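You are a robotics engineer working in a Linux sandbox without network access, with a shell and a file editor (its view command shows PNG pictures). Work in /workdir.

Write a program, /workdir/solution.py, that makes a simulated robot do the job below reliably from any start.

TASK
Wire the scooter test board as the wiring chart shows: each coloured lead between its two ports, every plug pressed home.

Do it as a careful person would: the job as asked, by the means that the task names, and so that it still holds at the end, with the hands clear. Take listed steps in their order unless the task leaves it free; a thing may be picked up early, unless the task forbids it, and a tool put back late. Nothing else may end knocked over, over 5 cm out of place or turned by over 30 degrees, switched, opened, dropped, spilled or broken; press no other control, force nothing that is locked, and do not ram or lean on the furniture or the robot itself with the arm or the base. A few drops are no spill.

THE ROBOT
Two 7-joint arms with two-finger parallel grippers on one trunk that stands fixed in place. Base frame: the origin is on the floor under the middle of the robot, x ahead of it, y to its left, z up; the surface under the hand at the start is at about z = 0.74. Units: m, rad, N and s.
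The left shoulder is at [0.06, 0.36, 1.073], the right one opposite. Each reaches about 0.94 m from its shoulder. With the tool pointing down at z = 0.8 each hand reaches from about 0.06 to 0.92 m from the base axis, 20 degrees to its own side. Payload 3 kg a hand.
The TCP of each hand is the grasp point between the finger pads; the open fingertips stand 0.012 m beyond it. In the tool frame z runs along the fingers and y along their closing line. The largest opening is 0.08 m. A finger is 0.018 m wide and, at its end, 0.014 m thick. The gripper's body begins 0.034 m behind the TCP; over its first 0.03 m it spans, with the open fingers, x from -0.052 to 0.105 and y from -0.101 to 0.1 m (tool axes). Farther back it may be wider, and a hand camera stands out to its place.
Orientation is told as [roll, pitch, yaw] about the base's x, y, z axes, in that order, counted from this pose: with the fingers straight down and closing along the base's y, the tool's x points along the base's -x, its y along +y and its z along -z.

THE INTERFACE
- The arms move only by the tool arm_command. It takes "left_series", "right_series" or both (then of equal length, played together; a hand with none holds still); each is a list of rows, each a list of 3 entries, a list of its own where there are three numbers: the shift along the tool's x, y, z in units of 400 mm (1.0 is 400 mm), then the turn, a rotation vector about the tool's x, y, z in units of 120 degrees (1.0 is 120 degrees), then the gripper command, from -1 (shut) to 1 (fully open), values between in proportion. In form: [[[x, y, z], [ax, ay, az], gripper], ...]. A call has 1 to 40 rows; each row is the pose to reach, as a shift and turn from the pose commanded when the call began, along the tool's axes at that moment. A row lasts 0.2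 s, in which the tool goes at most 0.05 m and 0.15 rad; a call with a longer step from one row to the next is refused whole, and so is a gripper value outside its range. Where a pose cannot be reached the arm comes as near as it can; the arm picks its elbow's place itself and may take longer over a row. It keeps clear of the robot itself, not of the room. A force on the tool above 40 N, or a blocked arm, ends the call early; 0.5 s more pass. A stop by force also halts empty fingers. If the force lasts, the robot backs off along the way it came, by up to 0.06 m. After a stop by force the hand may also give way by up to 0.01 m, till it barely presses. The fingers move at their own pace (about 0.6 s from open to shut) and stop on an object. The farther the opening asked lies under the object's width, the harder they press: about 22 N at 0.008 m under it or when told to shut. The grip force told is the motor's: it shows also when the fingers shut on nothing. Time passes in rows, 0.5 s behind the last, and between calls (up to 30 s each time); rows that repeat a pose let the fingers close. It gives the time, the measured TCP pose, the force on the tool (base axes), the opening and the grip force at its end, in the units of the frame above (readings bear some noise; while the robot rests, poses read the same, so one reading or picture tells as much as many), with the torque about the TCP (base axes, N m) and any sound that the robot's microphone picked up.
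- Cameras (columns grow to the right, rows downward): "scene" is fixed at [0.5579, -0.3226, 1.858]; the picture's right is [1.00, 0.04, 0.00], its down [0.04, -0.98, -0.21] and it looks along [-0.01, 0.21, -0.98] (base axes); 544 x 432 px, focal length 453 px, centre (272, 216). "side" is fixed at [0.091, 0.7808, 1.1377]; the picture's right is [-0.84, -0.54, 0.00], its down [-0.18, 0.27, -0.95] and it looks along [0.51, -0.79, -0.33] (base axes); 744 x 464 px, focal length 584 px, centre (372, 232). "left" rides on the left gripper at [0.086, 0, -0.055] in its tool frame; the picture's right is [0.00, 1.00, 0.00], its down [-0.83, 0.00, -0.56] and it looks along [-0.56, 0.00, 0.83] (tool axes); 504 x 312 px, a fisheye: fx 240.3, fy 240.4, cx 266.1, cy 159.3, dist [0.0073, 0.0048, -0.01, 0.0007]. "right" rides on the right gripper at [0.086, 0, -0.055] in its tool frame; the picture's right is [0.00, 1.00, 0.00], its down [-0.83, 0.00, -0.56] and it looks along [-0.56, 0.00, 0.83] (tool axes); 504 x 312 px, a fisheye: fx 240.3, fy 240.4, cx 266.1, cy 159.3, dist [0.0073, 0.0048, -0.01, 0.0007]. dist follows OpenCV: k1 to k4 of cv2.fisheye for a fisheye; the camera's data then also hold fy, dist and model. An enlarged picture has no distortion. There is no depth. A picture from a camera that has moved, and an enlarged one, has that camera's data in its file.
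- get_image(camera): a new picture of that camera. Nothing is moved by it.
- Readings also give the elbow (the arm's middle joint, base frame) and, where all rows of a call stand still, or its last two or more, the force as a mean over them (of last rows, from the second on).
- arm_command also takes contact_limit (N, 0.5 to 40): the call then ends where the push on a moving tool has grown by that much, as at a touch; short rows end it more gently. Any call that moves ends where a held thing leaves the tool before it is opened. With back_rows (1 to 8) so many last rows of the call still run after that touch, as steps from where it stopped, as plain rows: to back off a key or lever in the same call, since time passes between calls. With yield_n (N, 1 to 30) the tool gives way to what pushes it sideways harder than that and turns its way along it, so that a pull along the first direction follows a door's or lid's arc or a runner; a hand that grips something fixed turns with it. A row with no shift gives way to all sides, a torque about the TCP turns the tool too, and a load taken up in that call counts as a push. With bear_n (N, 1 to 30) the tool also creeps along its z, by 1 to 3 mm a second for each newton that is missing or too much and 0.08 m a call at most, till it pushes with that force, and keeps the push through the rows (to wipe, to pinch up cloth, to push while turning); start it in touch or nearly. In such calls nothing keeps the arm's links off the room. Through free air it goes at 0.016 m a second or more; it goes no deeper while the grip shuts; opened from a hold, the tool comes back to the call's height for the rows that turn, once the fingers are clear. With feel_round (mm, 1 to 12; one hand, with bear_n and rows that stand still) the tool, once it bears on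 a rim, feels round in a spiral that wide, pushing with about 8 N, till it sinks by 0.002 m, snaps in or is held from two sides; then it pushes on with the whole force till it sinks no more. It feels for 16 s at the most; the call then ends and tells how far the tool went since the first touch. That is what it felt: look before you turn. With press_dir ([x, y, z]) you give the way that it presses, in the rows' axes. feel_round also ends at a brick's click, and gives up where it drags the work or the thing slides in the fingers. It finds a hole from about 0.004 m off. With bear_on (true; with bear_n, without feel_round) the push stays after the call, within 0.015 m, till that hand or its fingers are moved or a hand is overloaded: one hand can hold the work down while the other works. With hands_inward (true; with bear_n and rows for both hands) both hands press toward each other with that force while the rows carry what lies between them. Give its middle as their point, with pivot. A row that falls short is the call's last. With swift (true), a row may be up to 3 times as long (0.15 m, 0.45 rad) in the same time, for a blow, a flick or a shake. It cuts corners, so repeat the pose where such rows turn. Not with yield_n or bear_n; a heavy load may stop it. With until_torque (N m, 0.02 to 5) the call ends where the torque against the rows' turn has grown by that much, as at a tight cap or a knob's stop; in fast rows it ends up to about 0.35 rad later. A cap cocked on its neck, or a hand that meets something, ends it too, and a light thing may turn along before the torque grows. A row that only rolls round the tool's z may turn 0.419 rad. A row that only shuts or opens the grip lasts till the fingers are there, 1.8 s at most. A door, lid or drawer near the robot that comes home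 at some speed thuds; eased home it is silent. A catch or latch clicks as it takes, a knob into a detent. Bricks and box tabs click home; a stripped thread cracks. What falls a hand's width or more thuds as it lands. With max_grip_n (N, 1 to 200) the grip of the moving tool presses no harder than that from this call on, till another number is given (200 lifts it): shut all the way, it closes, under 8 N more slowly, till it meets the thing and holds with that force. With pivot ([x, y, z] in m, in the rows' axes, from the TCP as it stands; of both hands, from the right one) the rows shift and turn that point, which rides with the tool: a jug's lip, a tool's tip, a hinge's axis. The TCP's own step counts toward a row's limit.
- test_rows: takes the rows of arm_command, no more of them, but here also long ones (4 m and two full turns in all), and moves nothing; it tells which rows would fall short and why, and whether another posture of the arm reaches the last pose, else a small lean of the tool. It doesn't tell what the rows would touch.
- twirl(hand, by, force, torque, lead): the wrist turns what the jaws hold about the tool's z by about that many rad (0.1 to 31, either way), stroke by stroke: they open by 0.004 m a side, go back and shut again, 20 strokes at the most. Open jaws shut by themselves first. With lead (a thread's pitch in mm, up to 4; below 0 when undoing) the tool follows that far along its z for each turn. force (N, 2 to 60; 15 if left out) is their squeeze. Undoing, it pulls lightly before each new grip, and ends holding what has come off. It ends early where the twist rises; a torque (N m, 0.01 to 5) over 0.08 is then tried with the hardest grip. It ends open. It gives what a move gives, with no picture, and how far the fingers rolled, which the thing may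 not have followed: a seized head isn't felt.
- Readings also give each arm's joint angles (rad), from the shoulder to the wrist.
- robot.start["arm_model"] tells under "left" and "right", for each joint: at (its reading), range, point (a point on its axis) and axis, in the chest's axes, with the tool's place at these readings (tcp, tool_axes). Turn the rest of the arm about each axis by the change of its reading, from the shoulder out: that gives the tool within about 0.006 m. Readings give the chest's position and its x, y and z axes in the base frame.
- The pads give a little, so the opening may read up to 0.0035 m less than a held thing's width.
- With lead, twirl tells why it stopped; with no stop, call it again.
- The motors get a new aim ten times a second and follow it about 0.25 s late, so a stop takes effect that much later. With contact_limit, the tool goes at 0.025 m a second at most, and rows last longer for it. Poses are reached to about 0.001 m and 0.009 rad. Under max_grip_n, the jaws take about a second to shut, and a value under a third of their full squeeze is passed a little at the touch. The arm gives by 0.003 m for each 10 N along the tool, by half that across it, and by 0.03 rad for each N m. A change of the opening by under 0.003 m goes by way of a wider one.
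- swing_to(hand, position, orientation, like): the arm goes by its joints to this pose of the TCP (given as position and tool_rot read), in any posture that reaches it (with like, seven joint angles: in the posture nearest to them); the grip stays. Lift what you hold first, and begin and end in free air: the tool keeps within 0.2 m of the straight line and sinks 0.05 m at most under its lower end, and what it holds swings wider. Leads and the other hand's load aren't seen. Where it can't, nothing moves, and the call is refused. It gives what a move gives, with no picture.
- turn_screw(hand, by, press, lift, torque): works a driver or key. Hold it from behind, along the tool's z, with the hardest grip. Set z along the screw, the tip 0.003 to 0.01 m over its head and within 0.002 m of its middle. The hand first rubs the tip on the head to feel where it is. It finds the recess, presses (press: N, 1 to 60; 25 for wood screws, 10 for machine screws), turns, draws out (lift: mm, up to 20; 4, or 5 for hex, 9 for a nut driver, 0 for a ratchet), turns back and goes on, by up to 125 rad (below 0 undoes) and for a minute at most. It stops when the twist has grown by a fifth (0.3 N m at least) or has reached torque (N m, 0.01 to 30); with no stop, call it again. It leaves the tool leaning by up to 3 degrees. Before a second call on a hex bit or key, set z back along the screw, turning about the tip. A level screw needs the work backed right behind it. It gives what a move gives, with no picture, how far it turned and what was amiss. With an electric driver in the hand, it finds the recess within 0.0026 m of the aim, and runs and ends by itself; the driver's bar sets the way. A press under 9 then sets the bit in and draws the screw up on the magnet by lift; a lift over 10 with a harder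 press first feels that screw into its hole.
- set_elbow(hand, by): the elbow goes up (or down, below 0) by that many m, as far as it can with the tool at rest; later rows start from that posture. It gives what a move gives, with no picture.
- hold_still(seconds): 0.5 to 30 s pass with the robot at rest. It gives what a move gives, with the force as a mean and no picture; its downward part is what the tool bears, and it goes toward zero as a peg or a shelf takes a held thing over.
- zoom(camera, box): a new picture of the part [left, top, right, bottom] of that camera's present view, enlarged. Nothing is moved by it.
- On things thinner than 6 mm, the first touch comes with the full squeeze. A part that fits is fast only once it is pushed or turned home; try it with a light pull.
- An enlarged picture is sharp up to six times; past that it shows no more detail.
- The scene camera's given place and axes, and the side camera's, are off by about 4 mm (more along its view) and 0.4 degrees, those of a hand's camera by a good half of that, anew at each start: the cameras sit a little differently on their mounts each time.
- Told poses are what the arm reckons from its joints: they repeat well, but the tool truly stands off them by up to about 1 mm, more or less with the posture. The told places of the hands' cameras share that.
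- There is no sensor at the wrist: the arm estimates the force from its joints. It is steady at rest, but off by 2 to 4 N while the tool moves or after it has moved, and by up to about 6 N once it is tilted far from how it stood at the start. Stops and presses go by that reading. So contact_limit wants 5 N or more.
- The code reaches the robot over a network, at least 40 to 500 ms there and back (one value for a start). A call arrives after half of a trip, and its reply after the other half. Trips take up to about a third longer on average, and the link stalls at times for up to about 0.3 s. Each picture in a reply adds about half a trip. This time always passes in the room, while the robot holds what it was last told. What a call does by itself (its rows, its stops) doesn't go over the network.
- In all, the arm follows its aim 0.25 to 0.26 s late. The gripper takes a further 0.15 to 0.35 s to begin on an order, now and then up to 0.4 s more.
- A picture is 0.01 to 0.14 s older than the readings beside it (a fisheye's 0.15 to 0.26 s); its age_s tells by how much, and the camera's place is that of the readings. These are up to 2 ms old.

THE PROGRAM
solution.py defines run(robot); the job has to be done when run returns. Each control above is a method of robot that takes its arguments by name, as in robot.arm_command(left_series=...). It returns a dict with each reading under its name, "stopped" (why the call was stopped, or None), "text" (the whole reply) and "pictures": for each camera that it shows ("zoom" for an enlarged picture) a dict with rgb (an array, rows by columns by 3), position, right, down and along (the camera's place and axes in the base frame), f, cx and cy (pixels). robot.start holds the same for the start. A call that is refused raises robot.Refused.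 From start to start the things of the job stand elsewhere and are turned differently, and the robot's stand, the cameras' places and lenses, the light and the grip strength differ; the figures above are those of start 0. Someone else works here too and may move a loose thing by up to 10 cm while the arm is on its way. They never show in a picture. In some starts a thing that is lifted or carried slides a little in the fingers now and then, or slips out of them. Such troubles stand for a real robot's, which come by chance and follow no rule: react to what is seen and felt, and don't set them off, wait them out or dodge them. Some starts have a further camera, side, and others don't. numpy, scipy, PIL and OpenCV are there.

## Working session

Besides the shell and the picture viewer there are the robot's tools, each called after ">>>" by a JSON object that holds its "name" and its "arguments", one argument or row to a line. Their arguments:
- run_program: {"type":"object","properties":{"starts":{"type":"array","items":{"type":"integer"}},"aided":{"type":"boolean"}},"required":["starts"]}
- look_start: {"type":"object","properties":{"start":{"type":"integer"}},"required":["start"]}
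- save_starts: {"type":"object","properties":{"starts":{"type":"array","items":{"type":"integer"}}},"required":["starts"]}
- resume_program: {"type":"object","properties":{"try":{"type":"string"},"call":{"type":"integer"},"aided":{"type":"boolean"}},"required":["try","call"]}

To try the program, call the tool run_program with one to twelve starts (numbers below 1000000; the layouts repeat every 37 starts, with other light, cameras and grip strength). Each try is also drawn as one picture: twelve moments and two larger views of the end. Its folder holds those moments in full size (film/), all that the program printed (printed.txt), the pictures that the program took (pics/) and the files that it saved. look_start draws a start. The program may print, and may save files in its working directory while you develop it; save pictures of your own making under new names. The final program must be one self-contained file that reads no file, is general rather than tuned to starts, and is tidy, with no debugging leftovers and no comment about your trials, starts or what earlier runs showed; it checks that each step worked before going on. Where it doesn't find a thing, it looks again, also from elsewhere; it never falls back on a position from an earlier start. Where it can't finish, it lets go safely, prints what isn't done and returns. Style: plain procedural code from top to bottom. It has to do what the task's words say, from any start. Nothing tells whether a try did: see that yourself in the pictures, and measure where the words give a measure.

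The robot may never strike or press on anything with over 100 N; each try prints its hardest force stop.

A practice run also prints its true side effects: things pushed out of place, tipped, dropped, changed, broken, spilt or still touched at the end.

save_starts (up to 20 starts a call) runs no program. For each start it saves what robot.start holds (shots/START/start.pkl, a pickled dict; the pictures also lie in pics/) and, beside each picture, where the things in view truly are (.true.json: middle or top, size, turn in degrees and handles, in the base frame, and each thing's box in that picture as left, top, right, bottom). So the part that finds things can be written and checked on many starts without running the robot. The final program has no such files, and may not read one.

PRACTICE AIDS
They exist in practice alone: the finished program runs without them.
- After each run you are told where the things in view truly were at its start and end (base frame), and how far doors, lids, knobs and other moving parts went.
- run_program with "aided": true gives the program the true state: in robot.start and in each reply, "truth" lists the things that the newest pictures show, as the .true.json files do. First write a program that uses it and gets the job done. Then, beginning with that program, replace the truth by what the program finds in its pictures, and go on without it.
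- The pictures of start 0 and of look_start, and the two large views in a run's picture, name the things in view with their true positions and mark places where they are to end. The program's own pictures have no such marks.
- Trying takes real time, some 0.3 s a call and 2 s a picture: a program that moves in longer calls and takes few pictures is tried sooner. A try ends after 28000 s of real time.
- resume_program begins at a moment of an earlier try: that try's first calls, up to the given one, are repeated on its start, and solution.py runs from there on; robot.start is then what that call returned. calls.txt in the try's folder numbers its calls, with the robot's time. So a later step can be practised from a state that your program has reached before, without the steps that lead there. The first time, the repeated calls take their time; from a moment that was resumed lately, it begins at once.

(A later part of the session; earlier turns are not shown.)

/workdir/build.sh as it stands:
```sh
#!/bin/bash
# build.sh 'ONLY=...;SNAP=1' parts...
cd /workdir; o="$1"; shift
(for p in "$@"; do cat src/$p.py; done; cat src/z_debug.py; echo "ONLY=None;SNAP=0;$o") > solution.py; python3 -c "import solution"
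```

```bash
cd /workdir && cat src/c_plug.py
```

```text
# ---------------------------------------------------------------- seeing a plug

def tint(rgb):
    """Red over green, green over blue and brightness, as logarithms."""
    logs = np.log(np.asarray(rgb, np.float32) + 4)
    return np.stack([logs[..., 0] - logs[..., 1], logs[..., 1] - logs[..., 2], logs.max(-1)], -1)


def unlikeness(rgb, colour):
    """How far colours are from a lead's, allowing for its sheen and for the exposure; under 1 is alike."""
    seen, own = tint(rgb), tint(COLOURS[colour])
    strength = np.linalg.norm(own[:2]) + 1e-3
    share = np.clip(seen[..., :2] @ own[:2] / strength ** 2, 0.6, 1.25)
    hue = np.linalg.norm(seen[..., :2] - share[..., None] * own[:2], axis=-1) / (0.07 + 0.12 * strength)
    return np.hypot(hue, (seen[..., 2] - own[2]) / 0.6)


def edges_of(rgb, sigma):
    """The blurred picture, and per pixel three numbers for how strong its edges are in each direction."""
    image = cv2.GaussianBlur(np.sqrt(rgb.astype(np.float32)), (0, 0), sigma)
    across, down = (cv2.Sobel(image, -1, *order, scale=sigma / 8) for order in ((1, 0), (0, 1)))
    edges = np.dstack([cv2.transform(a * b, np.ones((1, 3))) for a, b in ((across, across), (across, down), (down, down))])
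    return image ** 2, edges / (cv2.blur(edges[..., 0] + edges[..., 2], (int(7 * sigma) | 1,) * 2)[..., None] + EDGE_FLOOR ** 2)


def likeness(rgb, colour):
    return np.exp(-0.5 * unlikeness(rgb, colour) ** 2).astype(np.float32)


def without_fingers(picture, hand):
    """The picture with the part blanked that the hand's fingers and palm cover."""
    position, axes = pose(hand)
    inner = width(hand) / 2 - 0.001
    clear = np.ones(picture['rgb'].shape[:2], np.float32)
    for sides, end in (((inner, inner + 0.02), 0.0135), ((-inner, -inner - 0.02), 0.0135), ((inner, 0.1), -0.008),
                       ((-inner, -0.1), -0.008), ((-0.1, 0.1), -0.026)):
        corners = np.array(list(itertools.product((-0.0105, 0.0105), sides, (-0.05, end))))
        cv2.fillConvexPoly(clear, cv2.convexHull(project(picture, position + corners @ axes.T).astype(np.int32)), 0)
    return dict(picture, weight=clear)


def evidence(picture, colour, point, blur):
    sigma = max(1.0, blur * picture['f'] / np.linalg.norm(point - picture['position']))
    image, edges = edges_of(picture['rgb'], sigma)
    return (np.dstack([edges, likeness(image, colour)]) * np.atleast_3d(picture.get('weight', 1))).astype(np.float32)


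def match(picture, maps, shoulders, directions):
    """How well a plug in each of these poses agrees with the picture."""
    s = ((shoulders - picture['position']) @ picture['axes']).astype(np.float32)[:, None]
    d = (directions @ picture['axes']).astype(np.float32)[:, None]
    ahead = -(s * d).sum(-1, keepdims=True)
    far = np.linalg.norm(s + ahead * d, axis=-1, keepdims=True) + 1e-6
    toward = -(s + ahead * d) / far
    aside = np.cross(d, toward)

    def column(values):
        return np.asarray(values, np.float32).reshape(1, -1, 1)

    def unhidden(t, radius):
        beyond = np.maximum(t, -BODY - t)
        behind = np.where(t > 0, -ahead, ahead + BODY)
        return (beyond <= 0) | (behind < 0) | (beyond * far > (beyond + behind) * np.sqrt(BODY_RADIUS ** 2 - radius ** 2 + 1e-9))

    def read(points):
        pixels = points[..., :2] / np.maximum(points[..., 2:], 0.01) * picture['f'] + [picture['cx'], picture['cy']]
        pixels = pixels.astype(np.float32)
        return cv2.remap(maps, pixels, None, cv2.INTER_LINEAR)

    t, radius, length = (column(np.repeat(c, 2)) for c in PROFILE.T)
    sign = column([1, -1] * len(PROFILE))
    cosine = np.minimum(radius / far, 1)
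    parts = [(s + t * d + radius * (cosine * toward + sign * np.sqrt(1 - cosine ** 2) * aside),
              d * length * unhidden(t, radius))]
    angle = column(np.arange(14) * np.pi / 7)
    spoke = np.cos(angle) * toward + np.sin(angle) * aside
    step = np.cross(d, spoke) * (BODY_RADIUS * np.pi / 7)
    facing = np.cos(angle) * far > BODY_RADIUS
    parts.append((s + BODY_RADIUS * spoke, step * (facing | (ahead > 0))))
    parts.append((s - BODY * d + (BODY_RADIUS - 0.0003) * spoke, step * (facing | (ahead < -BODY))))
    angle = column([-0.9, 0, 0.9])
    onward = unit(np.cross(s, aside))
    onward *= np.sign((onward * d).sum(-1, keepdims=True))
    parts.append((s + (PIN - PIN_RADIUS) * d + PIN_RADIUS * (np.cos(angle) * onward + np.sin(angle) * aside),
                  (np.cos(angle) * aside - np.sin(angle) * onward) * 0.003 * unhidden(np.float32(PIN), 0)))

    def crossing(points, steps):
        """The strength of the edges that run along and across the steps, and the steps' length in the picture."""
        u, v = np.moveaxis(steps[..., :2] - points[..., :2] / points[..., 2:] * steps[..., 2:], -1, 0)
        xx, xy, yy, _ = np.moveaxis(read(points), -1, 0)
        return (np.sqrt(np.maximum(v * v * xx - 2 * u * v * xy + u * u * yy, 0)).sum(1),
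                np.sqrt(np.maximum(u * u * xx + 2 * u * v * xy + v * v * yy, 0)).sum(1), np.hypot(u, v).sum(1) + 1e-9)

    along, across, length = crossing(*(np.concatenate(p, 1) for p in zip(*parts)))
    angle = column([-0.6, 0, 0.6] * 7)
    skin = s + column(np.repeat(np.linspace(-0.003, -0.022, 7), 3)) * d + BODY_RADIUS * (np.cos(angle) * toward + np.sin(angle) * aside)
    _, blemish, skin_length = crossing(skin, np.broadcast_to(d, skin.shape))
    t, offset, weight = (column(c) for c in COLOUR_SPOTS.T)
    tinted = (read(s + t * d + offset * aside)[..., 3:] * weight).sum((1, 2))
    return (along - 0.6 * across) / length - SMOOTH_WEIGHT * blemish / skin_length + COLOUR_WEIGHT * tinted


def fit_plug(colour, pictures, guess, aside, shifts, turns, depth=0.0):
    """The pose near the guess that agrees best with the pictures, and its score.

    The guess may be off by the shifts (along the plug, aside and across), by the turns (toward aside
    and across) and by the depth (along the first picture's line of sight).
    """
    shoulder, direction = guess
    middle = shoulder - direction * BODY / 2
    ways = np.vstack([frame(direction, aside).T[[2, 0, 1]], unit(middle - pictures[0]['position'])])
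    spread = np.r_[shifts, depth + 1e-6, np.radians(turns)]
    random = np.random.default_rng(0)

    def poses(errors):
        directions = unit(direction + errors[:, 4:] @ ways[1:3])
        return middle + errors[:, :4] @ ways + directions * BODY / 2, directions

    def scatter(*shape):
        return random.normal(size=shape + (6,)) * random.uniform(0.2, 1.4, shape + (1,))

    errors = scatter(6000, 1) * spread
    for blur, keep, count in ((0.0009, 50, 60), (0.0006, 20, 80), (0.0004, 8, 120), (0.0003, 3, 200), (0.00025, 1, 200)):
        maps = [evidence(p, colour, middle, blur) for p in pictures]
        for _ in range(2):
            flat = errors.reshape(-1, 6)
            scores = np.mean([match(p, m, *poses(flat)) for p, m in zip(pictures, maps)], 0)
            scores -= PRIOR * np.log1p(((2 * flat / spread) ** 2).sum(1))
            leaders = scores.reshape(errors.shape[:2]).argmax(1) + np.arange(len(errors)) * errors.shape[1]
            leaders = leaders[np.argsort(-scores[leaders])[:keep]]
            jumps = scatter(len(leaders), count) * np.minimum(spread, np.array([1.5, 1.5, 1.5, 3, 90, 90]) * blur)
            jumps[:, 0] = 0
            errors = flat[leaders, None] + jumps
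    shoulders, directions = poses(flat[leaders])
    log_fit(colour, pictures, guess, (aside, shifts, turns, depth), (shoulders[0], directions[0]), scores[leaders[0]], maps)  #D
    return (shoulders[0], directions[0]), scores[leaders[0]]


def has_colour(picture, colour, middle):
    """Whether a plug's body about this middle has that colour rather than another lead's."""
    patch = grid(middle - (picture['axes'][:, 0] + picture['axes'][:, 1]) * 0.004, *picture['axes'].T[:2] * 0.001, 9, 9)
    rgb = np.median(sample_at(picture['rgb'], project(picture, patch)), (0, 1))
    return unlikeness(rgb, colour) < min(3, min(unlikeness(rgb, name) for name in COLOURS) + 0.5)


def standing_out(picture, colour):
    """Per pixel, how it departs from its surroundings toward the colour: how clearly, how truly and how fully."""
    image = cv2.GaussianBlur(picture['rgb'].astype(np.float32), (0, 0), 0.9)
    around = tint(cv2.medianBlur(picture['rgb'], 61))
    seen, wanted = ((tint(c) - around) / [0.025, 0.05, 0.2] for c in (image, COLOURS[colour]))
    size = np.linalg.norm(wanted, axis=2) + 0.5
    share = (seen * wanted).sum(2) / size ** 2
    miss = np.linalg.norm(seen - share.clip(0, 1.3)[..., None] * wanted, axis=2) / (1.5 + 0.2 * size * share.clip(0, 1))
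    truly = np.exp(-0.5 * miss ** 2) * picture.get('weight', 1)
    return np.dstack([share * size / np.maximum(2.5, 0.17 * size), truly, truly * (share / 0.8).clip(0, 1)]).astype(np.float32)


def spot_plugs(picture, colour, coloured, middle, axes, size, angles):
    """Shapes of a plug's body in a plane, helped by a map of the colour: score, middle and axis, the best first."""
    step, count, found = BODY / 24, int(size / BODY * 24), []
    layers = np.dstack([picture['rgb'], coloured]).astype(np.float32)
    for angle in angles:
        along, across = (axes @ turn(Z, angle)).T[:2] * step
        points = grid(middle - (along + across) * count / 2, along, across, count, count)
        view = cv2.remap(layers, project(picture, points).astype(np.float32), None, cv2.INTER_LINEAR)
        edges = np.sqrt(edges_of(view[..., :3], 1.1)[1].clip(0))
        side = cv2.blur(edges[..., 0] - 0.6 * edges[..., 2], (1, 23))
        end = cv2.blur(edges[..., 2] - 0.6 * edges[..., 0], (11, 1))
        body, strip = cv2.blur(view[..., 3], (11, 23)), cv2.blur(view[..., 3], (3, 23))
        score = np.minimum(np.roll(side, 6, 1), np.roll(side, -6, 1)) + 0.25 * (np.roll(end, 12, 0) + np.roll(end, -12, 0))
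        score += body - 0.25 * (np.roll(strip, 10, 1) + np.roll(strip, -10, 1) + np.roll(body, 25, 0) + np.roll(body, -25, 0))
        score -= 0.5 * cv2.blur(edges[..., 2], (7, 17))
        peaks = (score > 0.4) & (body > 0.15) & (score == cv2.dilate(score, np.ones((15, 15))))
        found += [(value, point, along / step) for value, point in zip(score[peaks], points[peaks])]
    found = sorted(found, key=lambda spot: -spot[0])[:100]
    return [a for i, a in enumerate(found)
            if all(np.linalg.norm(a[1] - b[1]) > 0.015 for b in found[:i]) and has_colour(picture, colour, a[1])]


def cable_score(picture, standing, points, headings):
    """How much the picture looks like a cable lying at the points with these headings, from 0 to 1."""
    aside = np.stack([-np.sin(headings), np.cos(headings), 0 * headings], -1)[:, None]
    seen = sample_at(standing, project(picture, points[:, None] + aside * np.array([-0.0045, -0.0008, 0.0008, 0.0045])[:, None]))
    core = seen[:, 1:3].mean(1)
    return np.clip(core[:, 0] - seen[:, ::3, 0].max(1).clip(0), 0, 1) * core[:, 1]


def trace_cable(picture, standing, plug):
    """Points, a short step apart, of the cable that leaves this plug, as far as it can be followed."""
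    turns = np.radians(np.arange(-24, 25, 6))
    paths = (plug[0] - plug[1] * (BODY + 0.009) - Z * 0.004)[None, None]
    headings, totals, best = np.arctan2(-plug[1][1:2], -plug[1][:1]), np.zeros(1), (0, paths[0])
    for _ in range(int(CABLE / CABLE_STEP)):
        headings = (headings[:, None] + turns).ravel()
        paths = np.repeat(paths, len(turns), 0)
        steps = CABLE_STEP * np.c_[np.cos(headings), np.sin(headings), 0 * headings]
        gains = sum(cable_score(picture, standing, paths[:, -1] + steps * share, headings) for share in (0.5, 1)) / 2
        totals = (totals[:, None] - 1.5 * turns ** 2).ravel() + gains - 0.25
        paths = np.concatenate([paths, (paths[:, -1] + steps)[:, None]], 1)
        order = np.argsort(-totals)
        cells = np.round(np.c_[paths[order, -1, :2] / 0.0007, headings[order] / 0.1])
        order = order[np.sort(np.unique(cells, axis=0, return_index=True)[1])[:250]]
        paths, headings, totals = paths[order], headings[order], totals[order]
        if totals[0] > best[0]:
            best = (totals[0], paths[0])
    return best[1], best[0]
```

```bash
cd /workdir && cat src/d_pick.py
```

```text
# ---------------------------------------------------------------- taking a lead off the table

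# Where to look for a lead: the hand, the place in the board's frame and the hand's pitch.
AREAS = [('left', (0.02, 0.35, -BOARD_HEIGHT), 15), ('right', (0.02, -0.35, -BOARD_HEIGHT), 15),
         ('left', (-0.03, 0.1, 0), 15), ('right', (-0.03, -0.1, 0), 15),
         ('left', (0.09, 0.38, -BOARD_HEIGHT), 5), ('right', (0.09, -0.34, -BOARD_HEIGHT), 5)]


def survey(area):
    hand, place, pitch = area
    state['opening'][hand] = 0.08
    move({hand: [viewpoint(hand, on_board(place), turn(Y, pitch) @ TOOL_DOWN, 0.32)], OTHER[hand]: [rest_pose(OTHER[hand])]})
    state['tag'] = 'survey'  #D
    picture = state['surveys'][area] = without_fingers(look_at(hand, on_board(place), 0.42), hand)
    return picture


def spot_lying(area, colour, standing):
    """Likely plugs of this colour in the latest picture of an area, leaving out those off the table."""
    picture = state['surveys'][area]
    spots = spot_plugs(picture, colour, standing[..., 2], on_board(area[1]) + Z * BODY_RADIUS, np.eye(3), 0.48, range(0, 180, 10))
    return [spot for spot in spots if np.all(np.abs(from_board(spot[1])[:2] - [0.045, 0.03]) < [0.225, 0.525])]


def onto_ground(picture, points, height):
    """Points moved along their lines of sight to that height over the board or, beside it, over the table."""
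    pixels = project(picture, points)
    high, low = (on_level(picture, pixels, state['board'][2] - drop + height) for drop in (0, BOARD_HEIGHT))
    return np.where(np.all(np.abs(from_board(high)[..., :2]) < [0.122, 0.202], -1, keepdims=True), high, low)


def find_lead(colour):
    """Area after area in which the lead shows: the hand, its picture and map, and the plugs with their cables."""
    def promise(area):
        if area not in state['surveys']:
            return 0
        spots = spot_lying(area, colour, standing_out(state['surveys'][area], colour))
        return spots[0][0] if spots else 0

    first = max(AREAS[:2], key=promise)
    for area in [first] + [a for a in AREAS if a != first]:
        hand, picture, ends = area[0], survey(area), []
        standing = standing_out(picture, colour)
        for value, point, axis in spot_lying(area, colour, standing)[:4]:
            point = onto_ground(picture, point, BODY_RADIUS)
            close = look_at(hand, point, 0.09)
            state['fit'] = 'spot'  #D
            plug, score = max((fit_plug(colour, [close], (point + way * BODY / 2, way), np.cross(Z, way), (0.003, 0.0015, 0.0002), (6, 4))
                               for way in (axis, -axis)), key=lambda fit: fit[1])
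            cable, length = trace_cable(picture, standing, plug)
            log('spot', colour, '%.2f %.2f %.1f' % (value, score, length), len(cable), from_board(plug[0]))  #D
            if score + min(length, 12) / 40 > LYING_SCORE and length > 2 and has_colour(close, colour, plug[0] - plug[1] * BODY / 2):
                ends.append((plug, close, onto_ground(picture, cable, 0.002)))
            if len(ends) == 2:
                break
        if ends:
            yield hand, picture, standing, ends


def cross_grasp(plug, approach, depth, angle):
    """The pose that holds a plug's front end across the fingers, its pin toward the camera."""
    shoulder, direction = plug
    axes = frame(approach - direction * (approach @ direction), direction) @ turn(Y, -angle)
    return shoulder - axes[:, 2] * depth, axes


def finger_points(opening):
    outline = [(opening / 2 + y, z) for y, z in ((0, FINGERTIP), (0.0145, FINGERTIP), (0.016, -0.005), (0.023, -0.014), (0.036, -0.03))]
    return np.array([(x, side * y, z) for x in (-0.009, 0.009) for side in (-1, 1) for y, z in outline])


def lying_grasp(plug, angle):
    """A cross grasp from above, with the fingertips just clear of what the plug lies on."""
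    position, axes = cross_grasp(plug, -Z, 0.008, angle)
    lowest = (position + finger_points(0) @ axes.T)[:, 2].min()
    return position + Z * max(0, min(ground(plug[0]), state['board'][2]) + 0.0015 - lowest), axes


def clutter_map(picture, ends):
    """Where leads other than the one with these ends lie in the picture."""
    grey = cv2.GaussianBlur(np.log(picture['rgb'].mean(2, dtype=np.float32) + 4), (0, 0), 0.9)
    coloured = np.max([standing_out(picture, colour)[..., 2] for colour in COLOURS], 0) > 0.55
    outlined = cv2.morphologyEx(np.sqrt(cv2.blur(picture['rgb'], (3, 3)).astype(np.float32)), cv2.MORPH_GRADIENT, np.ones((9, 9)))
    dark = cv2.morphologyEx(grey, cv2.MORPH_BLACKHAT, np.ones((9, 9))) > 0.4
    clutter = ((coloured & (outlined.max(2) > 1.2)) | dark).astype(np.uint8)
    for (shoulder, direction), _, cable in ends:
        for points, radius in ((cable, 0.004), (shoulder + np.linspace(0.005, -0.03, 7)[:, None] * direction, 0.009)):
            pixels = project(picture, points).round().astype(int)
            sizes = 2 * radius * picture['f'] / ((points - picture['position']) @ picture['axes'][:, 2])
            for start, end, size in zip(pixels.tolist(), pixels[1:].tolist(), sizes):
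                cv2.line(clutter, start, end, 0, max(1, round(size)))
    return dict(picture, clutter=cv2.GaussianBlur(clutter.astype(np.float32), (0, 0), 1))


def cluttered(picture, points):
    return sample_at(picture['clutter'], project(picture, points)[None]).mean()


def grasp_cost(picture, position, axes, opening):
    """How bad a grasp is: endless where the hand would hit something, high where the fingers meet other leads."""
    points = position + np.vstack([HAND_POINTS, finger_points(opening)]) @ axes.T
    reach = np.linalg.norm((position - SHOULDER[picture['hand']])[:2])
    if np.any(points[:, 2] < ground(points)) or not 0.26 < reach < 0.78:
        return np.inf
    swept = grid(position + axes @ [-0.011, -opening / 2 - 0.014, 0.009], axes[:, 0] * 0.002, axes[:, 1] * (opening + 0.028) / 29, 12, 30)
    twist = abs(to_numbers(picture['hand'], position, axes)[5])
    tries = sum(np.linalg.norm(position - tried) < 0.02 for tried in state['tried'])
    return 40 * cluttered(picture, swept.reshape(-1, 3)) + 0.2 * twist + 2 * tries + 20 * max(0, reach - 0.72)


def plug_grasps(picture, plug):
    """Ways to take a lying plug across the fingers, with their costs."""
    for angle in (10, 3):
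        position, axes = lying_grasp(plug, angle)
        yield (grasp_cost(picture, position, axes, PLUG_OPENING) + 0.04 * (10 - angle),
               dict(position=position, axes=axes, opening=PLUG_OPENING, plug=plug, angle=angle))


def cable_grasps(picture, standing, plug, cable):
    """Ways to pinch the cable that leaves this plug, with their costs; where another runs along it, both might come."""
    for i in range(3, len(cable) - 3):
        onward = unit((cable[i + 2] - cable[i - 2]) * [1, 1, 0])
        behind, heading = (i + 1) * CABLE_STEP, np.arctan2(onward[1], onward[0])
        clearly = cable_score(picture, standing, cable[i - 2:i + 3], np.full(5, heading)).mean()
        can_drag = behind < 0.1 and plug[1][0] < -0.5 and cable[:i + 3, 2].max() < state['board'][2]
        beside = cable[max(0, i - 8):i + 9, None] + np.linspace(-0.009, 0.009, 13)[:, None] * np.cross(Z, onward)
        cost = (20 * max(0, min(behind, CABLE - behind) - 0.04) + 2 * (1 - clearly) + (0 if can_drag else 2.5)
                + 2 * (np.ptp(cable[max(0, i - 12):i + 12, 2]) > 0.01) + 60 * cluttered(picture, beside.reshape(-1, 3)))
        for way, skew in itertools.product((1, -1), (0, -20, 20, -40, 40)):
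            position, axes = cable[i] + Z * (FINGERTIP - 0.0015), frame(-Z, turn(Z, skew) @ onward * way)
            opening = 0.013 + 0.0005 * abs(skew)
            yield (cost + (skew / 35) ** 2 + grasp_cost(picture, position, axes, opening),
                   dict(position=position, axes=axes, opening=opening, heading=heading, end=plug if can_drag else None,
                        square=frame(-Z, onward * way), hang=(max(behind, CABLE - behind) + 0.03, -90 * way * np.sign(CABLE / 2 - behind))))


def cheapest(options):
    return min(options, key=lambda option: option[0], default=(np.inf, None))


def drag_targets(picture, pinch):
    """Poses in which the pinching hand could leave the plug pointing at the robot, with their costs."""
    shoulder, direction = pinch['end']
    heading = -state['board_axes'][:, 0]
    rotation = frame(Z, heading) @ frame(Z, direction).T
    _, y, z = from_board(shoulder)
    for ahead, aside in itertools.product(np.arange(-0.162, -0.07, 0.015), np.arange(-0.12, 0.121, 0.008)):
        target = on_board([ahead, y + aside, z])
        position, axes = target + rotation @ (pinch['position'] - shoulder), rotation @ pinch['square']
        shift = position - pinch['position']
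        if not 0.22 < abs(y + aside) < 0.47 or shift[0] > 0.005 or np.linalg.norm(target - shoulder) < 0.02:
            continue
        room = grid(target + heading * 0.02 - Y * 0.04, -heading * 0.003, Y * 0.002, 20, 41).reshape(-1, 3)
        cost = max(cheapest(plug_grasps(picture, (target + Y * miss, heading)))[0] for miss in (-0.012, 0.012))
        cost += 20 * cluttered(picture, room) + grasp_cost(picture, position, axes, 0.012) + 8 * np.linalg.norm(shift)
        yield cost, (position, axes)


def come_near(hand, grasp):
    """Bring the open fingers over the grasp, and take a picture of it."""
    position, axes = grasp['position'], grasp['axes']
    state['opening'][hand] = grasp['opening']
    x, y, z = from_board(position)
    move({hand: [(on_board([min(x, 0.1), np.clip(y, -0.35, 0.4), z + 0.16]), axes), (position + Z * (0.1 if z > 0 else 0.06), axes)]})
    return look_at(hand, position - Z * 0.008, 0.1)


def come_down(hand, position, axes, beyond):
    go(hand, position + Z * 0.03, axes, 0.6)
    go(hand, position + Z * 0.016, axes, 0.4)
    reply = push(hand, position - Z * beyond, 7, 0.008)
    log('down', '%.4f' % (pose(hand)[0][2] - position[2]), reply[hand + '_force'])  #D
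    if pose(hand)[0][2] > position[2] + 0.0025:
        raise RuntimeError('the fingers met something on the way down')
    if reply['stopped']:
        go(hand, pose(hand)[0] + Z * 0.0005, axes)


def take_plug(colour, hand, grasp, earlier):
    close, raised = come_near(hand, grasp), grasp['position'][2] > state['board'][2]
    state['fit'] = 'table'  #D
    plug, score = fit_plug(colour, [earlier, close], grasp['plug'], np.cross(Z, grasp['plug'][1]),
                           (0.0015, 0.0015, 0.001), (3, 15 if raised else 6), 0.025 if raised else 0.006)
    if score < LYING_SCORE - 0.25 or not has_colour(close, colour, plug[0] - plug[1] * BODY / 2):
        raise RuntimeError('the plug is no longer where it was seen')
    come_down(hand, *lying_grasp(plug, grasp['angle']), 0)
    close_on(hand, 'cross', plug)


def take_cable(colour, hand, grasp):
    close = shrunk(come_near(hand, grasp), 0.35)
    onward = np.array([np.cos(grasp['heading']), np.sin(grasp['heading']), 0])
    shifts = np.arange(-0.012, 0.0121, 0.0005)[:, None] * np.cross(Z, onward)
    points = grasp['position'] - Z * (FINGERTIP - 0.0015) + shifts[:, None] + np.linspace(-0.006, 0.006, 7)[:, None] * onward
    scores = cable_score(close, standing_out(close, colour), points.reshape(-1, 3), np.full(points.size // 3, grasp['heading']))
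    scores = np.convolve(scores.reshape(-1, 7).mean(1), np.ones(5) / 5, 'same') - 12 * np.linalg.norm(shifts, axis=1)
    log('cable', colour, '%.2f' % scores.max(), shifts[scores.argmax()])  #D
    if scores.max() < 0.2:
        raise RuntimeError('the cable is no longer where it was seen')
    come_down(hand, grasp['position'] + shifts[scores.argmax()], grasp['axes'], 0.0005 * (1 + state['mishaps']))
    close_on(hand, 'cable')
    state['hang'][hand] = grasp['hang']


def drag(hand, position, axes):
    """Carry the pinched end of a lead low over the table, and leave it there."""
    start, start_axes = pose(hand)
    move({hand: [(start + Z * 0.045, start_axes), (position + Z * 0.045 - X * 0.015, axes), (position + Z * 0.002, axes)]}, 0.35)
    let_go(hand, 0.016)
    go(hand, position + Z * 0.08, axes, 0.6)


def lift(hand):
    position, axes = pose(hand)
    x, y, _ = from_board(position)
    y = np.clip(y, -0.35, 0.4)
    move({hand: [(position + Z * 0.06, axes), (on_board([np.clip(x, -0.06, 0.08), y, 0.17]), axes),
                 (on_board([0.01, y, 0.35]), axes)]}, 0.7)


def lay_down(hand):
    """Lay the lead that hangs from this hand on a free strip of the table."""
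    picture = clutter_map(state['surveys'][AREAS[HANDS.index(hand)]], [])
    y = min(SIDE[hand] * np.arange(0.29, 0.385, 0.01), key=lambda y: cluttered(
        picture, on_board(grid(np.array([-0.15, y - 0.03, -BOARD_HEIGHT]), X * 0.004, Y * 0.002, 60, 31)).reshape(-1, 3)))
    move({hand: [(on_board([0.02, y, 0.38]), TOOL_DOWN)], OTHER[hand]: [rest_pose(OTHER[hand])]}, 0.7)
    move({hand: [(on_board([x, y, z]), TOOL_DOWN) for x, z in ((0.13, 0.29), (0.02, 0.12), (-0.11, 0.012))]}, 0.5)
    let_go(hand, 0.04)
    go(hand, on_board([-0.14, y, 0.2]), TOOL_DOWN, 0.7)


def pick_up(colour, may_wait):
    """Lift the lead by a plug, or make room for that first. False if it had better wait for its neighbours to go."""
    for hand, picture, standing, ends in find_lead(colour):
        picture = clutter_map(picture, ends)
        cost, grasp = cheapest(option for plug, _, _ in ends for option in plug_grasps(picture, plug))
        log('plug cost', '%.2f' % cost)  #D
        if cost > EASY_GRASP:
            pinch_cost, pinch = cheapest(option for plug, _, cable in ends for option in cable_grasps(picture, standing, plug, cable))
            log('pinch cost', '%.2f' % pinch_cost)  #D
            if may_wait and pinch_cost > EASY_GRASP:
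                return False
            if pinch_cost + EASY_GRASP < cost:
                cost, grasp = pinch_cost, pinch
        if cost < np.inf:
            break
    else:
        raise RuntimeError('the lead is not to be seen where it can be taken')
    log('grasp', colour, hand, '%.2f' % cost, from_board(grasp['position']), grasp.get('angle'), grasp.get('hang'), grasp['opening'])  #D
    cost, target = cheapest(drag_targets(picture, grasp) if grasp.get('end') and state['drags'] < 3 else [])
    state['tried'].append(grasp['position'])
    if 'plug' in grasp:
        take_plug(colour, hand, grasp, next(close for plug, close, _ in ends if plug is grasp['plug']))
    else:
        take_cable(colour, hand, grasp)
    if cost < np.inf:
        log('drag', '%.2f' % cost, from_board(target[0]))  #D
        state['drags'] += 1
        drag(hand, *target)
    else:
        lift(hand)
    return True
```

```bash
cd /workdir && cat src/e_flow.py
```

```text
# ---------------------------------------------------------------- passing plugs from hand to hand

def held_plug(hand, at=None):
    """Where the plug in this hand is, by its last measured place in the fingers."""
    position, axes = at or pose(hand)
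    shoulder, direction = state['in_hand'][hand]
    return position + axes @ shoulder, axes @ direction


def note_plug(hand, plug):
    position, axes = pose(hand)
    state['in_hand'][hand] = ((plug[0] - position) @ axes * [1, 0, 1], unit(plug[1] @ axes * [1, 0, 1]))
    log('in hand', hand, state['in_hand'][hand][0][::2] * 1000, '%.1f deg' % np.degrees(np.arctan2(*state['in_hand'][hand][1][::2])), width(hand))  #D


def close_on(hand, kind, plug=None):
    """Shut the fingers, and check that what is between them is as thick as it should be."""
    for _ in range(2):
        set_fingers(hand, 0)
        if not state['reply']['stopped']:
            break
    low, high = HOLD_WIDTHS[kind]
    if not low < width(hand) < high:
        raise RuntimeError(f'the {hand} hand closed to {width(hand):.4f} m, which is not a {kind} hold')
    state['hold'][hand] = kind
    state['hang'][hand] = (0.25 if kind == 'along' else 0.305, 90)
    if plug:
        note_plug(hand, plug)


def let_go(hand, opening):
    state['hold'][hand] = None
    set_fingers(hand, opening)


def draw_back(hand, distance):
    position, axes = pose(hand)
    go(hand, position - axes[:, 2] * distance)


def give_up_grip(hand, reason):
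    """From now on this hand only holds the lead up; its plug has to be taken anew."""
    state['hold'][hand] = 'cable'
    raise RuntimeError(reason)


def work_spot(y, height):
    return np.array([np.clip(state['board'][0] - 0.03, 0.51, 0.6), state['board'][1] / 2 + y, state['board'][2] + height])


def present_pose(hand, point):
    return point, tool(hand, 48, -90)


def along_grasp(giver, plug, back):
    """The pose that has a presented plug along the fingers, with the TCP that far behind its shoulder."""
    shoulder, direction = plug
    return shoulder - direction * back, frame(direction, -pose(giver)[1][:, 2])


def hand_over(colour, giver, place):
    """The other hand takes the giver's plug from behind, along its fingers."""
    taker = OTHER[giver]
    state['opening'][taker] = 0.04
    shoulder, direction = held_plug(giver, present_pose(giver, place))
    middle = shoulder - direction * 0.012
    move({giver: [present_pose(giver, place)], taker: [viewpoint(taker, middle, tool(taker, 55, 0), 0.22)]})
    raise_elbow(taker)
    pictures = [look_at(taker, middle, 0.08)]
    position, axes = along_grasp(giver, held_plug(giver), 0.07)
    move({taker: [(position + axes @ [0.025, 0, -0.04], axes), (position, axes)]})
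    pictures += [look_at(hand, middle, 0.07) for hand in (taker, giver)]
    state['fit'] = 'cross'  #D
    for wide in (1, 3):
        plug, score = fit_plug(colour, pictures, held_plug(giver), pose(giver)[1][:, 1], (0.003 * wide, 0.001, 0.003 * wide), (1, 8 * wide))
        if score > HELD_SCORE:
            break
    note_plug(giver, plug)
    shoulder, direction = state['in_hand'][giver]
    back = max(0.023, (shoulder[0] + 0.009) / direction[0] + 0.016)
    if score < HELD_SCORE - 0.15 or back > 0.032 or not -0.8 < direction[2] < 0.1:
        give_up_grip(giver, 'the plug does not sit well across the fingers')
    plug = plug[0], held_plug(giver)[1]
    go_exactly(taker, *along_grasp(giver, plug, back), 0.5)
    close_on(taker, 'along', plug)
    let_go(giver, 0.03)
    draw_back(giver, 0.09)


def still_picture(hand, point, size):
    """A picture of the place, once nothing swings in it any more."""
    picture = look_at(hand, point, size)
    for wait in (0.5, 1.8, 2.3, 2.8, 3.3, 3.8, 4.3):
        state['robot'].hold_still(seconds=wait)
        log_call({}, state['reply'])  #D
        earlier, picture = picture, look_at(hand, point, size)
        change = cv2.GaussianBlur(picture['rgb'].astype(np.float32) - earlier['rgb'], (0, 0), 2)
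        moved = np.mean(np.abs(change - np.median(change, (0, 1))).max(2) > 14)
        log('moved', '%.4f' % moved)  #D
        if moved < 0.001:
            break
    return picture


def find_hanging(colour, views, middle):
    """The plug that hangs about the middle in two pictures, each given with the way that it looks."""
    spots = []
    for picture, way in views:
        coloured = likeness(cv2.blur(picture['rgb'], (3, 3)), colour) * 0.6
        found = spot_plugs(picture, colour, coloured, middle, frame(way, -Z), 0.24, range(-50, 51, 10))
        spots += [(rank - value, point, axis, picture, way) for rank, (value, point, axis) in enumerate(found[:5])]
    best = (None, 0)
    for _, point, axis, picture, way in sorted(spots, key=lambda spot: spot[0]):
        pictures = [picture] + [other for other, _ in views if other is not picture]
        state['fit'] = 'hang'  #D
        fit = fit_plug(colour, pictures, (point + axis * BODY / 2, axis), np.cross(way, axis), (0.003, 0.0015, 0.0002), (5, 18), 0.035)
        best = max(best, fit, key=lambda fit: fit[1])
        if best[1] > HANGING_SCORE + 0.35:
            break
    if best[1] < HANGING_SCORE:
        raise RuntimeError('no plug is seen hanging')
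    return best[0]


def catch(colour, holder):
    """Let the lead hang from one hand, and take the hanging plug across the fingers of the other."""
    catcher, side = OTHER[holder], SIDE[holder]
    length, twist = state['hang'][holder]
    middle = work_spot(side * 0.06, 0.3)
    twist *= (1, 1, 0.5, 0.75)[state['mishaps'] % 4]
    ahead = -side * (0.05 if state['hold'][holder] == 'along' else 0)
    aslant = turn(Z, -side * 35)
    state['opening'][catcher] = 0.05
    move({holder: [(middle + [0, ahead, length], tool(holder, 55, twist))],
          catcher: [viewpoint(catcher, middle, aslant @ tool(catcher, 50, -90), 0.26)]}, 0.7)
    state['tag'] = 'hang'  #D
    views = [(still_picture(catcher, middle, 0.24), aslant @ Y * side)]
    go(catcher, *viewpoint(catcher, middle, tool(catcher, 50, -90), 0.25))
    raise_elbow(catcher)
    state['tag'] = 'hang'  #D
    views.append((look_at(catcher, middle, 0.24), Y * side))
    plug = find_hanging(colour, views, middle)
    closer = look_at(catcher, plug[0] - plug[1] * BODY / 2, 0.08)
    state['fit'] = 'hang2'  #D
    plug, score = fit_plug(colour, [views[0][0], closer], plug, X, (0.002, 0.002, 0.004), (4, 8))
    log('hanging', plug[0] - middle, plug[1])  #D
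    grasps = [cross_grasp(plug, turn(Z, -side * azimuth) @ Y * side, 0.004, angle) for azimuth, angle in ((0, 14), (20, 9), (40, 4))]
    position, axes = min(grasps, key=lambda grasp: max(grasp[1][2, 2], 0.5))
    if score < HANGING_SCORE or plug[1][2] > -0.5 or position[2] - 0.28 * axes[2, 2] < state['board'][2] + 0.09:
        raise RuntimeError('the plug does not hang so that it can be taken')
    go(catcher, position - axes[:, 2] * 0.07, axes)
    go_exactly(catcher, position, axes, 0.6)
    close_on(catcher, 'cross', plug)
    if state['hold'][holder] == 'cross':
        state['hold'][holder] = 'cable'


def set_free(hand):
    """Let go of the lead, which hangs from the other hand or stands in its port."""
    keeper = OTHER[hand]
    if state['hold'][keeper] and not any(c == state['colour'] for c in state['seated'].values()):
        middle = work_spot(0, 0.38)
        move({keeper: [(middle, tool(keeper, 60, -90 if state['hold'][keeper] == 'cross' else 90))],
              hand: [(middle + [0, SIDE[hand] * 0.16, 0.04], pose(hand)[1])]}, 0.7)
    let_go(hand, 0.05)
    draw_back(hand, 0.06)


# ---------------------------------------------------------------- plugging in

def insert(colour, hand, port):
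    """Press the plug that is held along the fingers home in the port."""
    helper, side = OTHER[hand], SIDE[hand]
    socket = on_board(PORTS[port])
    above = (socket + Z * 0.1, TOOL_DOWN)
    aside = present_pose(helper, socket + [0, -side * 0.16, 0.145])
    if pose(hand)[0][2] < socket[2] + 0.12:
        move({hand: [above], helper: [aside]}, 0.6)
    elif state['hold'][helper]:
        middle = (pose(helper)[0] + aside[0]) / 2 + Z * 0.02
        move({hand: [(middle + [0, side * 0.15, 0.12], tool(hand, 25, 40)), above],
              helper: [(middle, tool(helper, 65, -90)), aside]}, 0.8)
    else:
        move({hand: [(pose(hand)[0] + Z * 0.01, pose(hand)[1]), above], helper: [(aside[0] + Z * 0.04, aside[1]), aside]}, 0.8)
    guess = held_plug(hand)
    own, other = (look_at(h, guess[0] - guess[1] * 0.008, 0.07) for h in (hand, helper))
    other = without_fingers(other, hand)
    state['fit'] = 'along'  #D
    for wide in (1, 3):
        plug, score = fit_plug(colour, [own, dict(other, weight=2 * other['weight'])], guess, Y,
                               (0.003 * wide, 0.0007, 0.002 * wide), (1, 5 * wide))
        if score > HELD_SCORE:
            break
    note_plug(hand, plug)
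    shoulder, direction = state['in_hand'][hand]
    lean = np.degrees(np.arcsin(direction[0]))
    if abs(lean) > 16 or shoulder[2] < FINGERTIP + 0.003 or state['misses'] >= 3:
        state['misses'] = 0
        give_up_grip(hand, 'the plug does not sit well along the fingers')
    axes = TOOL_DOWN @ turn(Y, np.clip(lean, -3, 3) - lean)
    state['tag'] = 'socket'  #D
    picture = look_at(hand, socket, 0.07)
    pixel = find_sockets(picture).get(port)
    log('socket', port, None if pixel is None else (on_level(picture, pixel, socket[2]) - socket)[:2] * 1000)  #D
    if pixel is not None:
        socket = socket + np.clip(on_level(picture, pixel, socket[2]) - socket, -0.002, 0.002) / 2
    home = socket - axes @ shoulder
    if state['misses']:
        start = home + turn(Z, 180 * state['misses']) @ X * 0.014 + Z * (PIN + 0.002)
        move({hand: [(start + Z * 0.03, axes), (start, axes)]}, 0.3)
    go_exactly(hand, home + Z * (PIN + (0.002 if state['misses'] else 0.006)), axes, 0.5)
    snaps = [bear_down(hand, feel_round=4), bear_down(hand)]
    log('insert', port, (pose(hand)[0] - home) * 1000, state['reply'][hand + '_force'], 'snap' if any(snaps) else None, snaps)  #D
    if not any(snaps) or pose(hand)[0][2] > home[2] + 0.003:
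        state['misses'] += 1
        go(hand, home + Z * 0.04, axes, 0.3)
        raise RuntimeError('the plug did not snap home')
    state['misses'] = 0
    state['seated'][port] = colour
    let_go(hand, 0.022)
    move({hand: [(home + Z * 0.05, axes), (home + [-0.01, side * 0.05, 0.15], TOOL_DOWN)]})


def grip_standing(port, shoulder):
    """Take the plug that stands in a port along the fingers of the nearer hand."""
    hand = min(HANDS, key=lambda hand: reach_to(hand, [port]))
    state['opening'][hand] = 0.025
    move({hand: [(shoulder + Z * 0.22, TOOL_DOWN)], OTHER[hand]: [rest_pose(OTHER[hand])]})
    go_exactly(hand, shoulder + Z * 0.065, TOOL_DOWN, 0.6)
    if push(hand, shoulder + Z * 0.025, 10, 0.02)['stopped']:
        raise RuntimeError('the fingers met something on the way down')
    del state['seated'][port]
    close_on(hand, 'along', (shoulder, -Z))
    return hand


def unplug(port):
    log('unplug', port)  #D
    hand = grip_standing(port, on_board(PORTS[port]))
    go(hand, on_board(PORTS[port]) + Z * 0.05, TOOL_DOWN, 0.2)
    go(hand, on_board(PORTS[port]) + Z * 0.3, TOOL_DOWN, 0.5)


def press_again(port):
    log('press again', port)  #D
    colour = state['seated'][port]
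    hand = grip_standing(port, state['doubtful'][port])
    go(hand, on_board(PORTS[port]) + Z * (pose(hand)[0][2] - state['board'][2]), TOOL_DOWN)
    bear_down(hand, feel_round=4)
    bear_down(hand)
    log('pressed', pose(hand)[0] - on_board(PORTS[port]))  #D
    state['seated'][port] = colour
    if pose(hand)[0][2] < state['board'][2] + 0.028:
        del state['doubtful'][port]
    let_go(hand, 0.022)
    go(hand, on_board(PORTS[port]) + Z * 0.2, TOOL_DOWN, 0.7)


# ---------------------------------------------------------------- the job

def attempt(step, *arguments):
    """Carry out a step; None if it went wrong."""
    try:
        return step(*arguments) is not False
    except (RuntimeError, state['robot'].Refused) as error:
        print(f'{step.__name__}: {error}')
        log('MISHAP', state.get('colour'), error)  #D
        snapshot()  #D
        return None


def back_off(hand):
    """Draw an empty hand back from whatever it is at, to where it has room."""
    set_fingers(hand, max(width(hand), 0.02))
    position, axes = pose(hand)
    go(hand, position - axes[:, 2] * [1, 1, axes[2, 2] < 0] * 0.08, axes, 0.7)
    x, y, z = from_board(pose(hand)[0])
    if z < 0.2 and not state['hold'][OTHER[hand]]:
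        go(hand, on_board([min(x, 0.08), np.clip(y, -0.35, 0.4), 0.2]), pace=0.7)


def regroup():
    """After a mishap: note what the hands still hold, and draw the empty ones back."""
    for hand in HANDS:
        if state['hold'][hand] and width(hand) < HOLD_WIDTHS[state['hold'][hand]][0]:
            state['hold'][hand] = 'cable' if width(hand) > HOLD_WIDTHS['cable'][0] else None
    for hand in HANDS:
        if not state['hold'][hand]:
            attempt(back_off, hand)


def reach_to(hand, ports):
    """How far out the hand has to go for these ports; the other one needs room beside it."""
    if hand == 'left' and PORTS[ports, 1].min() < -0.03:
        return np.inf
    return np.linalg.norm((on_board(PORTS[ports]) - SHOULDER[hand])[:, :2], axis=1).max()


def holding(kind):
    return next((hand for hand in HANDS if state['hold'][hand] == kind), None)


def next_step(colour, ports, may_wait):
    """Take the lead one step further, from whatever the hands now hold."""
    along, cross, cable = holding('along'), holding('cross'), holding('cable')
    free = [port for port in ports if port not in state['seated']]
    log('step', colour, dict(state['hold']), free)  #D
    if cable and (state['hold'][OTHER[cable]] or len(free) == 1):
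        return set_free(cable)
    if along and (cross or len(free) == 1):
        return insert(colour, along, max(free, key=lambda port: PORTS[port, 1] * SIDE[along]))
    if along or cable:
        return catch(colour, along or cable)
    if cross and len(free) == 1:
        return hand_over(colour, cross, pose(cross)[0])
    if cross and reach_to(OTHER[cross], ports) <= max(0.76, reach_to(cross, ports)):
        return hand_over(colour, cross, work_spot(0, 0.38))
    if cross:
        return catch(colour, cross)
    if len(free) == 1:
        return unplug(next(port for port in ports if port not in free))
    return pick_up(colour, may_wait)


def put_aside(ports):
    """Leave a lead that would not go in on the table, where it is in nobody's way."""
    seated = [port for port in ports if port in state['seated']]
    holders = [hand for hand in HANDS if state['hold'][hand]]
    if holders and (seated or len(holders) == 2):
        set_free(holders[-1])
    if seated:
        unplug(seated[0])
    for hand in HANDS:
        if state['hold'][hand]:
            lay_down(hand)


def clear_hands():
    for hand in HANDS:
        if state['hold'][hand]:
            let_go(hand, 0.04)
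    low = [hand for hand in HANDS if pose(hand)[0][2] < state['board'][2] + 0.25]
    if low:
        move({hand: [(pose(hand)[0] + Z * 0.08, pose(hand)[1])] for hand in low})
    rest(*HANDS)


def wire(colour, ports, may_wait):
    """Wire one lead: True when it is in, False if it had better wait, None if it went wrong."""
    state.update(colour=colour, misses=0, drags=0, mishaps=0)
    outcome = True
    while any(port not in state['seated'] for port in ports) and outcome is not False:
        outcome = attempt(next_step, colour, ports, may_wait)
        if outcome is None:
            state['mishaps'] += 1
            regroup()
            if state['mishaps'] == 5:
                attempt(put_aside, ports)
                break
    attempt(clear_hands)
    return outcome


def wire_all(wiring):
    """Wire the leads that are not in yet: back row first, since each loop lies over the ports behind it."""
    def span(colour):
        return PORTS[wiring[colour], 1].min() - 0.005, PORTS[wiring[colour], 1].max() + 0.005

    pending = sorted((c for c in wiring if any(port not in state['seated'] for port in wiring[c])),
                     key=lambda c: (-PORTS[wiring[c], 0].sum(), np.ptp(span(c))))
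    pending = [c for c in pending if not ONLY or c in ONLY]  #D
    failures, waiting = [], set()
    while pending:
        ready = [c for i, c in enumerate(pending) if not any(span(c)[0] < span(b)[1] and span(b)[0] < span(c)[1] for b in pending[:i])]
        fresh = [c for c in ready if c not in waiting]
        colour = (fresh or ready)[0]
        outcome = wire(colour, wiring[colour], bool(fresh))
        snapshot()  #D
        waiting = set() if outcome else waiting | {colour}
        if outcome is None:
            failures.append(colour)
        if outcome or failures.count(colour) == 2:
            pending.remove(colour)


def doubtful_ports():
    """Look at the plugs from the front; the ports whose plug is not seen fully home, with where to grip it."""
    doubtful = {}
    for hand in HANDS:
        pictures, aim = [], on_board([0, SIDE[hand] * 0.1, 0.01])
        state['opening'][hand] = 0.08
        for twist, pitch in ((0, -12), (-40, -5)):
            go(hand, *viewpoint(hand, aim, tool(hand, 0, twist) @ turn(Y, pitch), 0.33))
            state['tag'] = 'inspect'  #D
            pictures.append(look_at(hand, aim, 0.24))
        rest(hand)
        for port, colour in state['seated'].items():
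            if PORTS[port, 1] * SIDE[hand] > 0:
                socket = on_board(PORTS[port])
                state['fit'] = 'seated'  #D
                (shoulder, direction), score = fit_plug(colour, pictures, (socket, -Z), X, (0.004, 0.0005, 0.0005), (1, 1))
                if score < SEATED_SCORE:
                    doubtful[port] = socket
                elif shoulder[2] > socket[2] + 0.003:
                    doubtful[port] = shoulder - direction * [0.02, 0.02, 0]
    return doubtful


def check_plugs():
    """Feel each plug that looks wrong: it is pressed home, found to be out, or stays in doubt."""
    state['doubtful'] = doubtful_ports()
    for port in list(state['doubtful']):
        if attempt(press_again, port) is None:
            regroup()
        attempt(clear_hands)


def prepare():
    find_board()
    calibrate()
    state['wiring'] = read_chart()
    for area in AREAS[:2]:
        survey(area)


def run(robot):
    start = robot.start
    state.update(robot=robot, reply=start, seated={}, doubtful={}, in_hand={}, hang={}, lens={}, surveys={}, tried=[],
                 hold={h: None for h in HANDS}, opening={h: 0.08 for h in HANDS},
                 mount={h: np.zeros(7) for h in HANDS}, balance={h: np.ones(3) for h in HANDS})
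    for hand in HANDS:
        lens = remount(start['pictures'][hand], np.zeros(7))
        state['lens'][hand] = dict(lens, axes=pose(hand)[1].T @ lens['axes'])
    if not (attempt(prepare) or attempt(prepare)):
        print('Not done: no lead is wired.')
        return
    for _ in range(3):
        wire_all(state['wiring'])
        attempt(check_plugs)
        missing = [colour for colour, ports in state['wiring'].items()
                   if any(port not in state['seated'] or port in state['doubtful'] for port in ports)]
        missing = [c for c in missing if not ONLY or c in ONLY]  #D
        if not missing:
            break
    attempt(clear_hands)
    print('Not done: these leads are not home in both ports: ' + ', '.join(missing) if missing else 'All leads are wired.')
```

```bash
cd /workdir && ./build.sh "ONLY=['yellow'];SNAP=1;CAP=9000" a_base b_board c_plug d_pick e_flow && cat L.sh
```

```text
L () 
{ 
    grep -v "fit spot" runs/$1/log.txt | awk -F'[][ ]' -v a=$2 -v b=$3 '$2>=a && $2<=b' | grep -v moved.0 | cut -c1-${4:-130}
}
```

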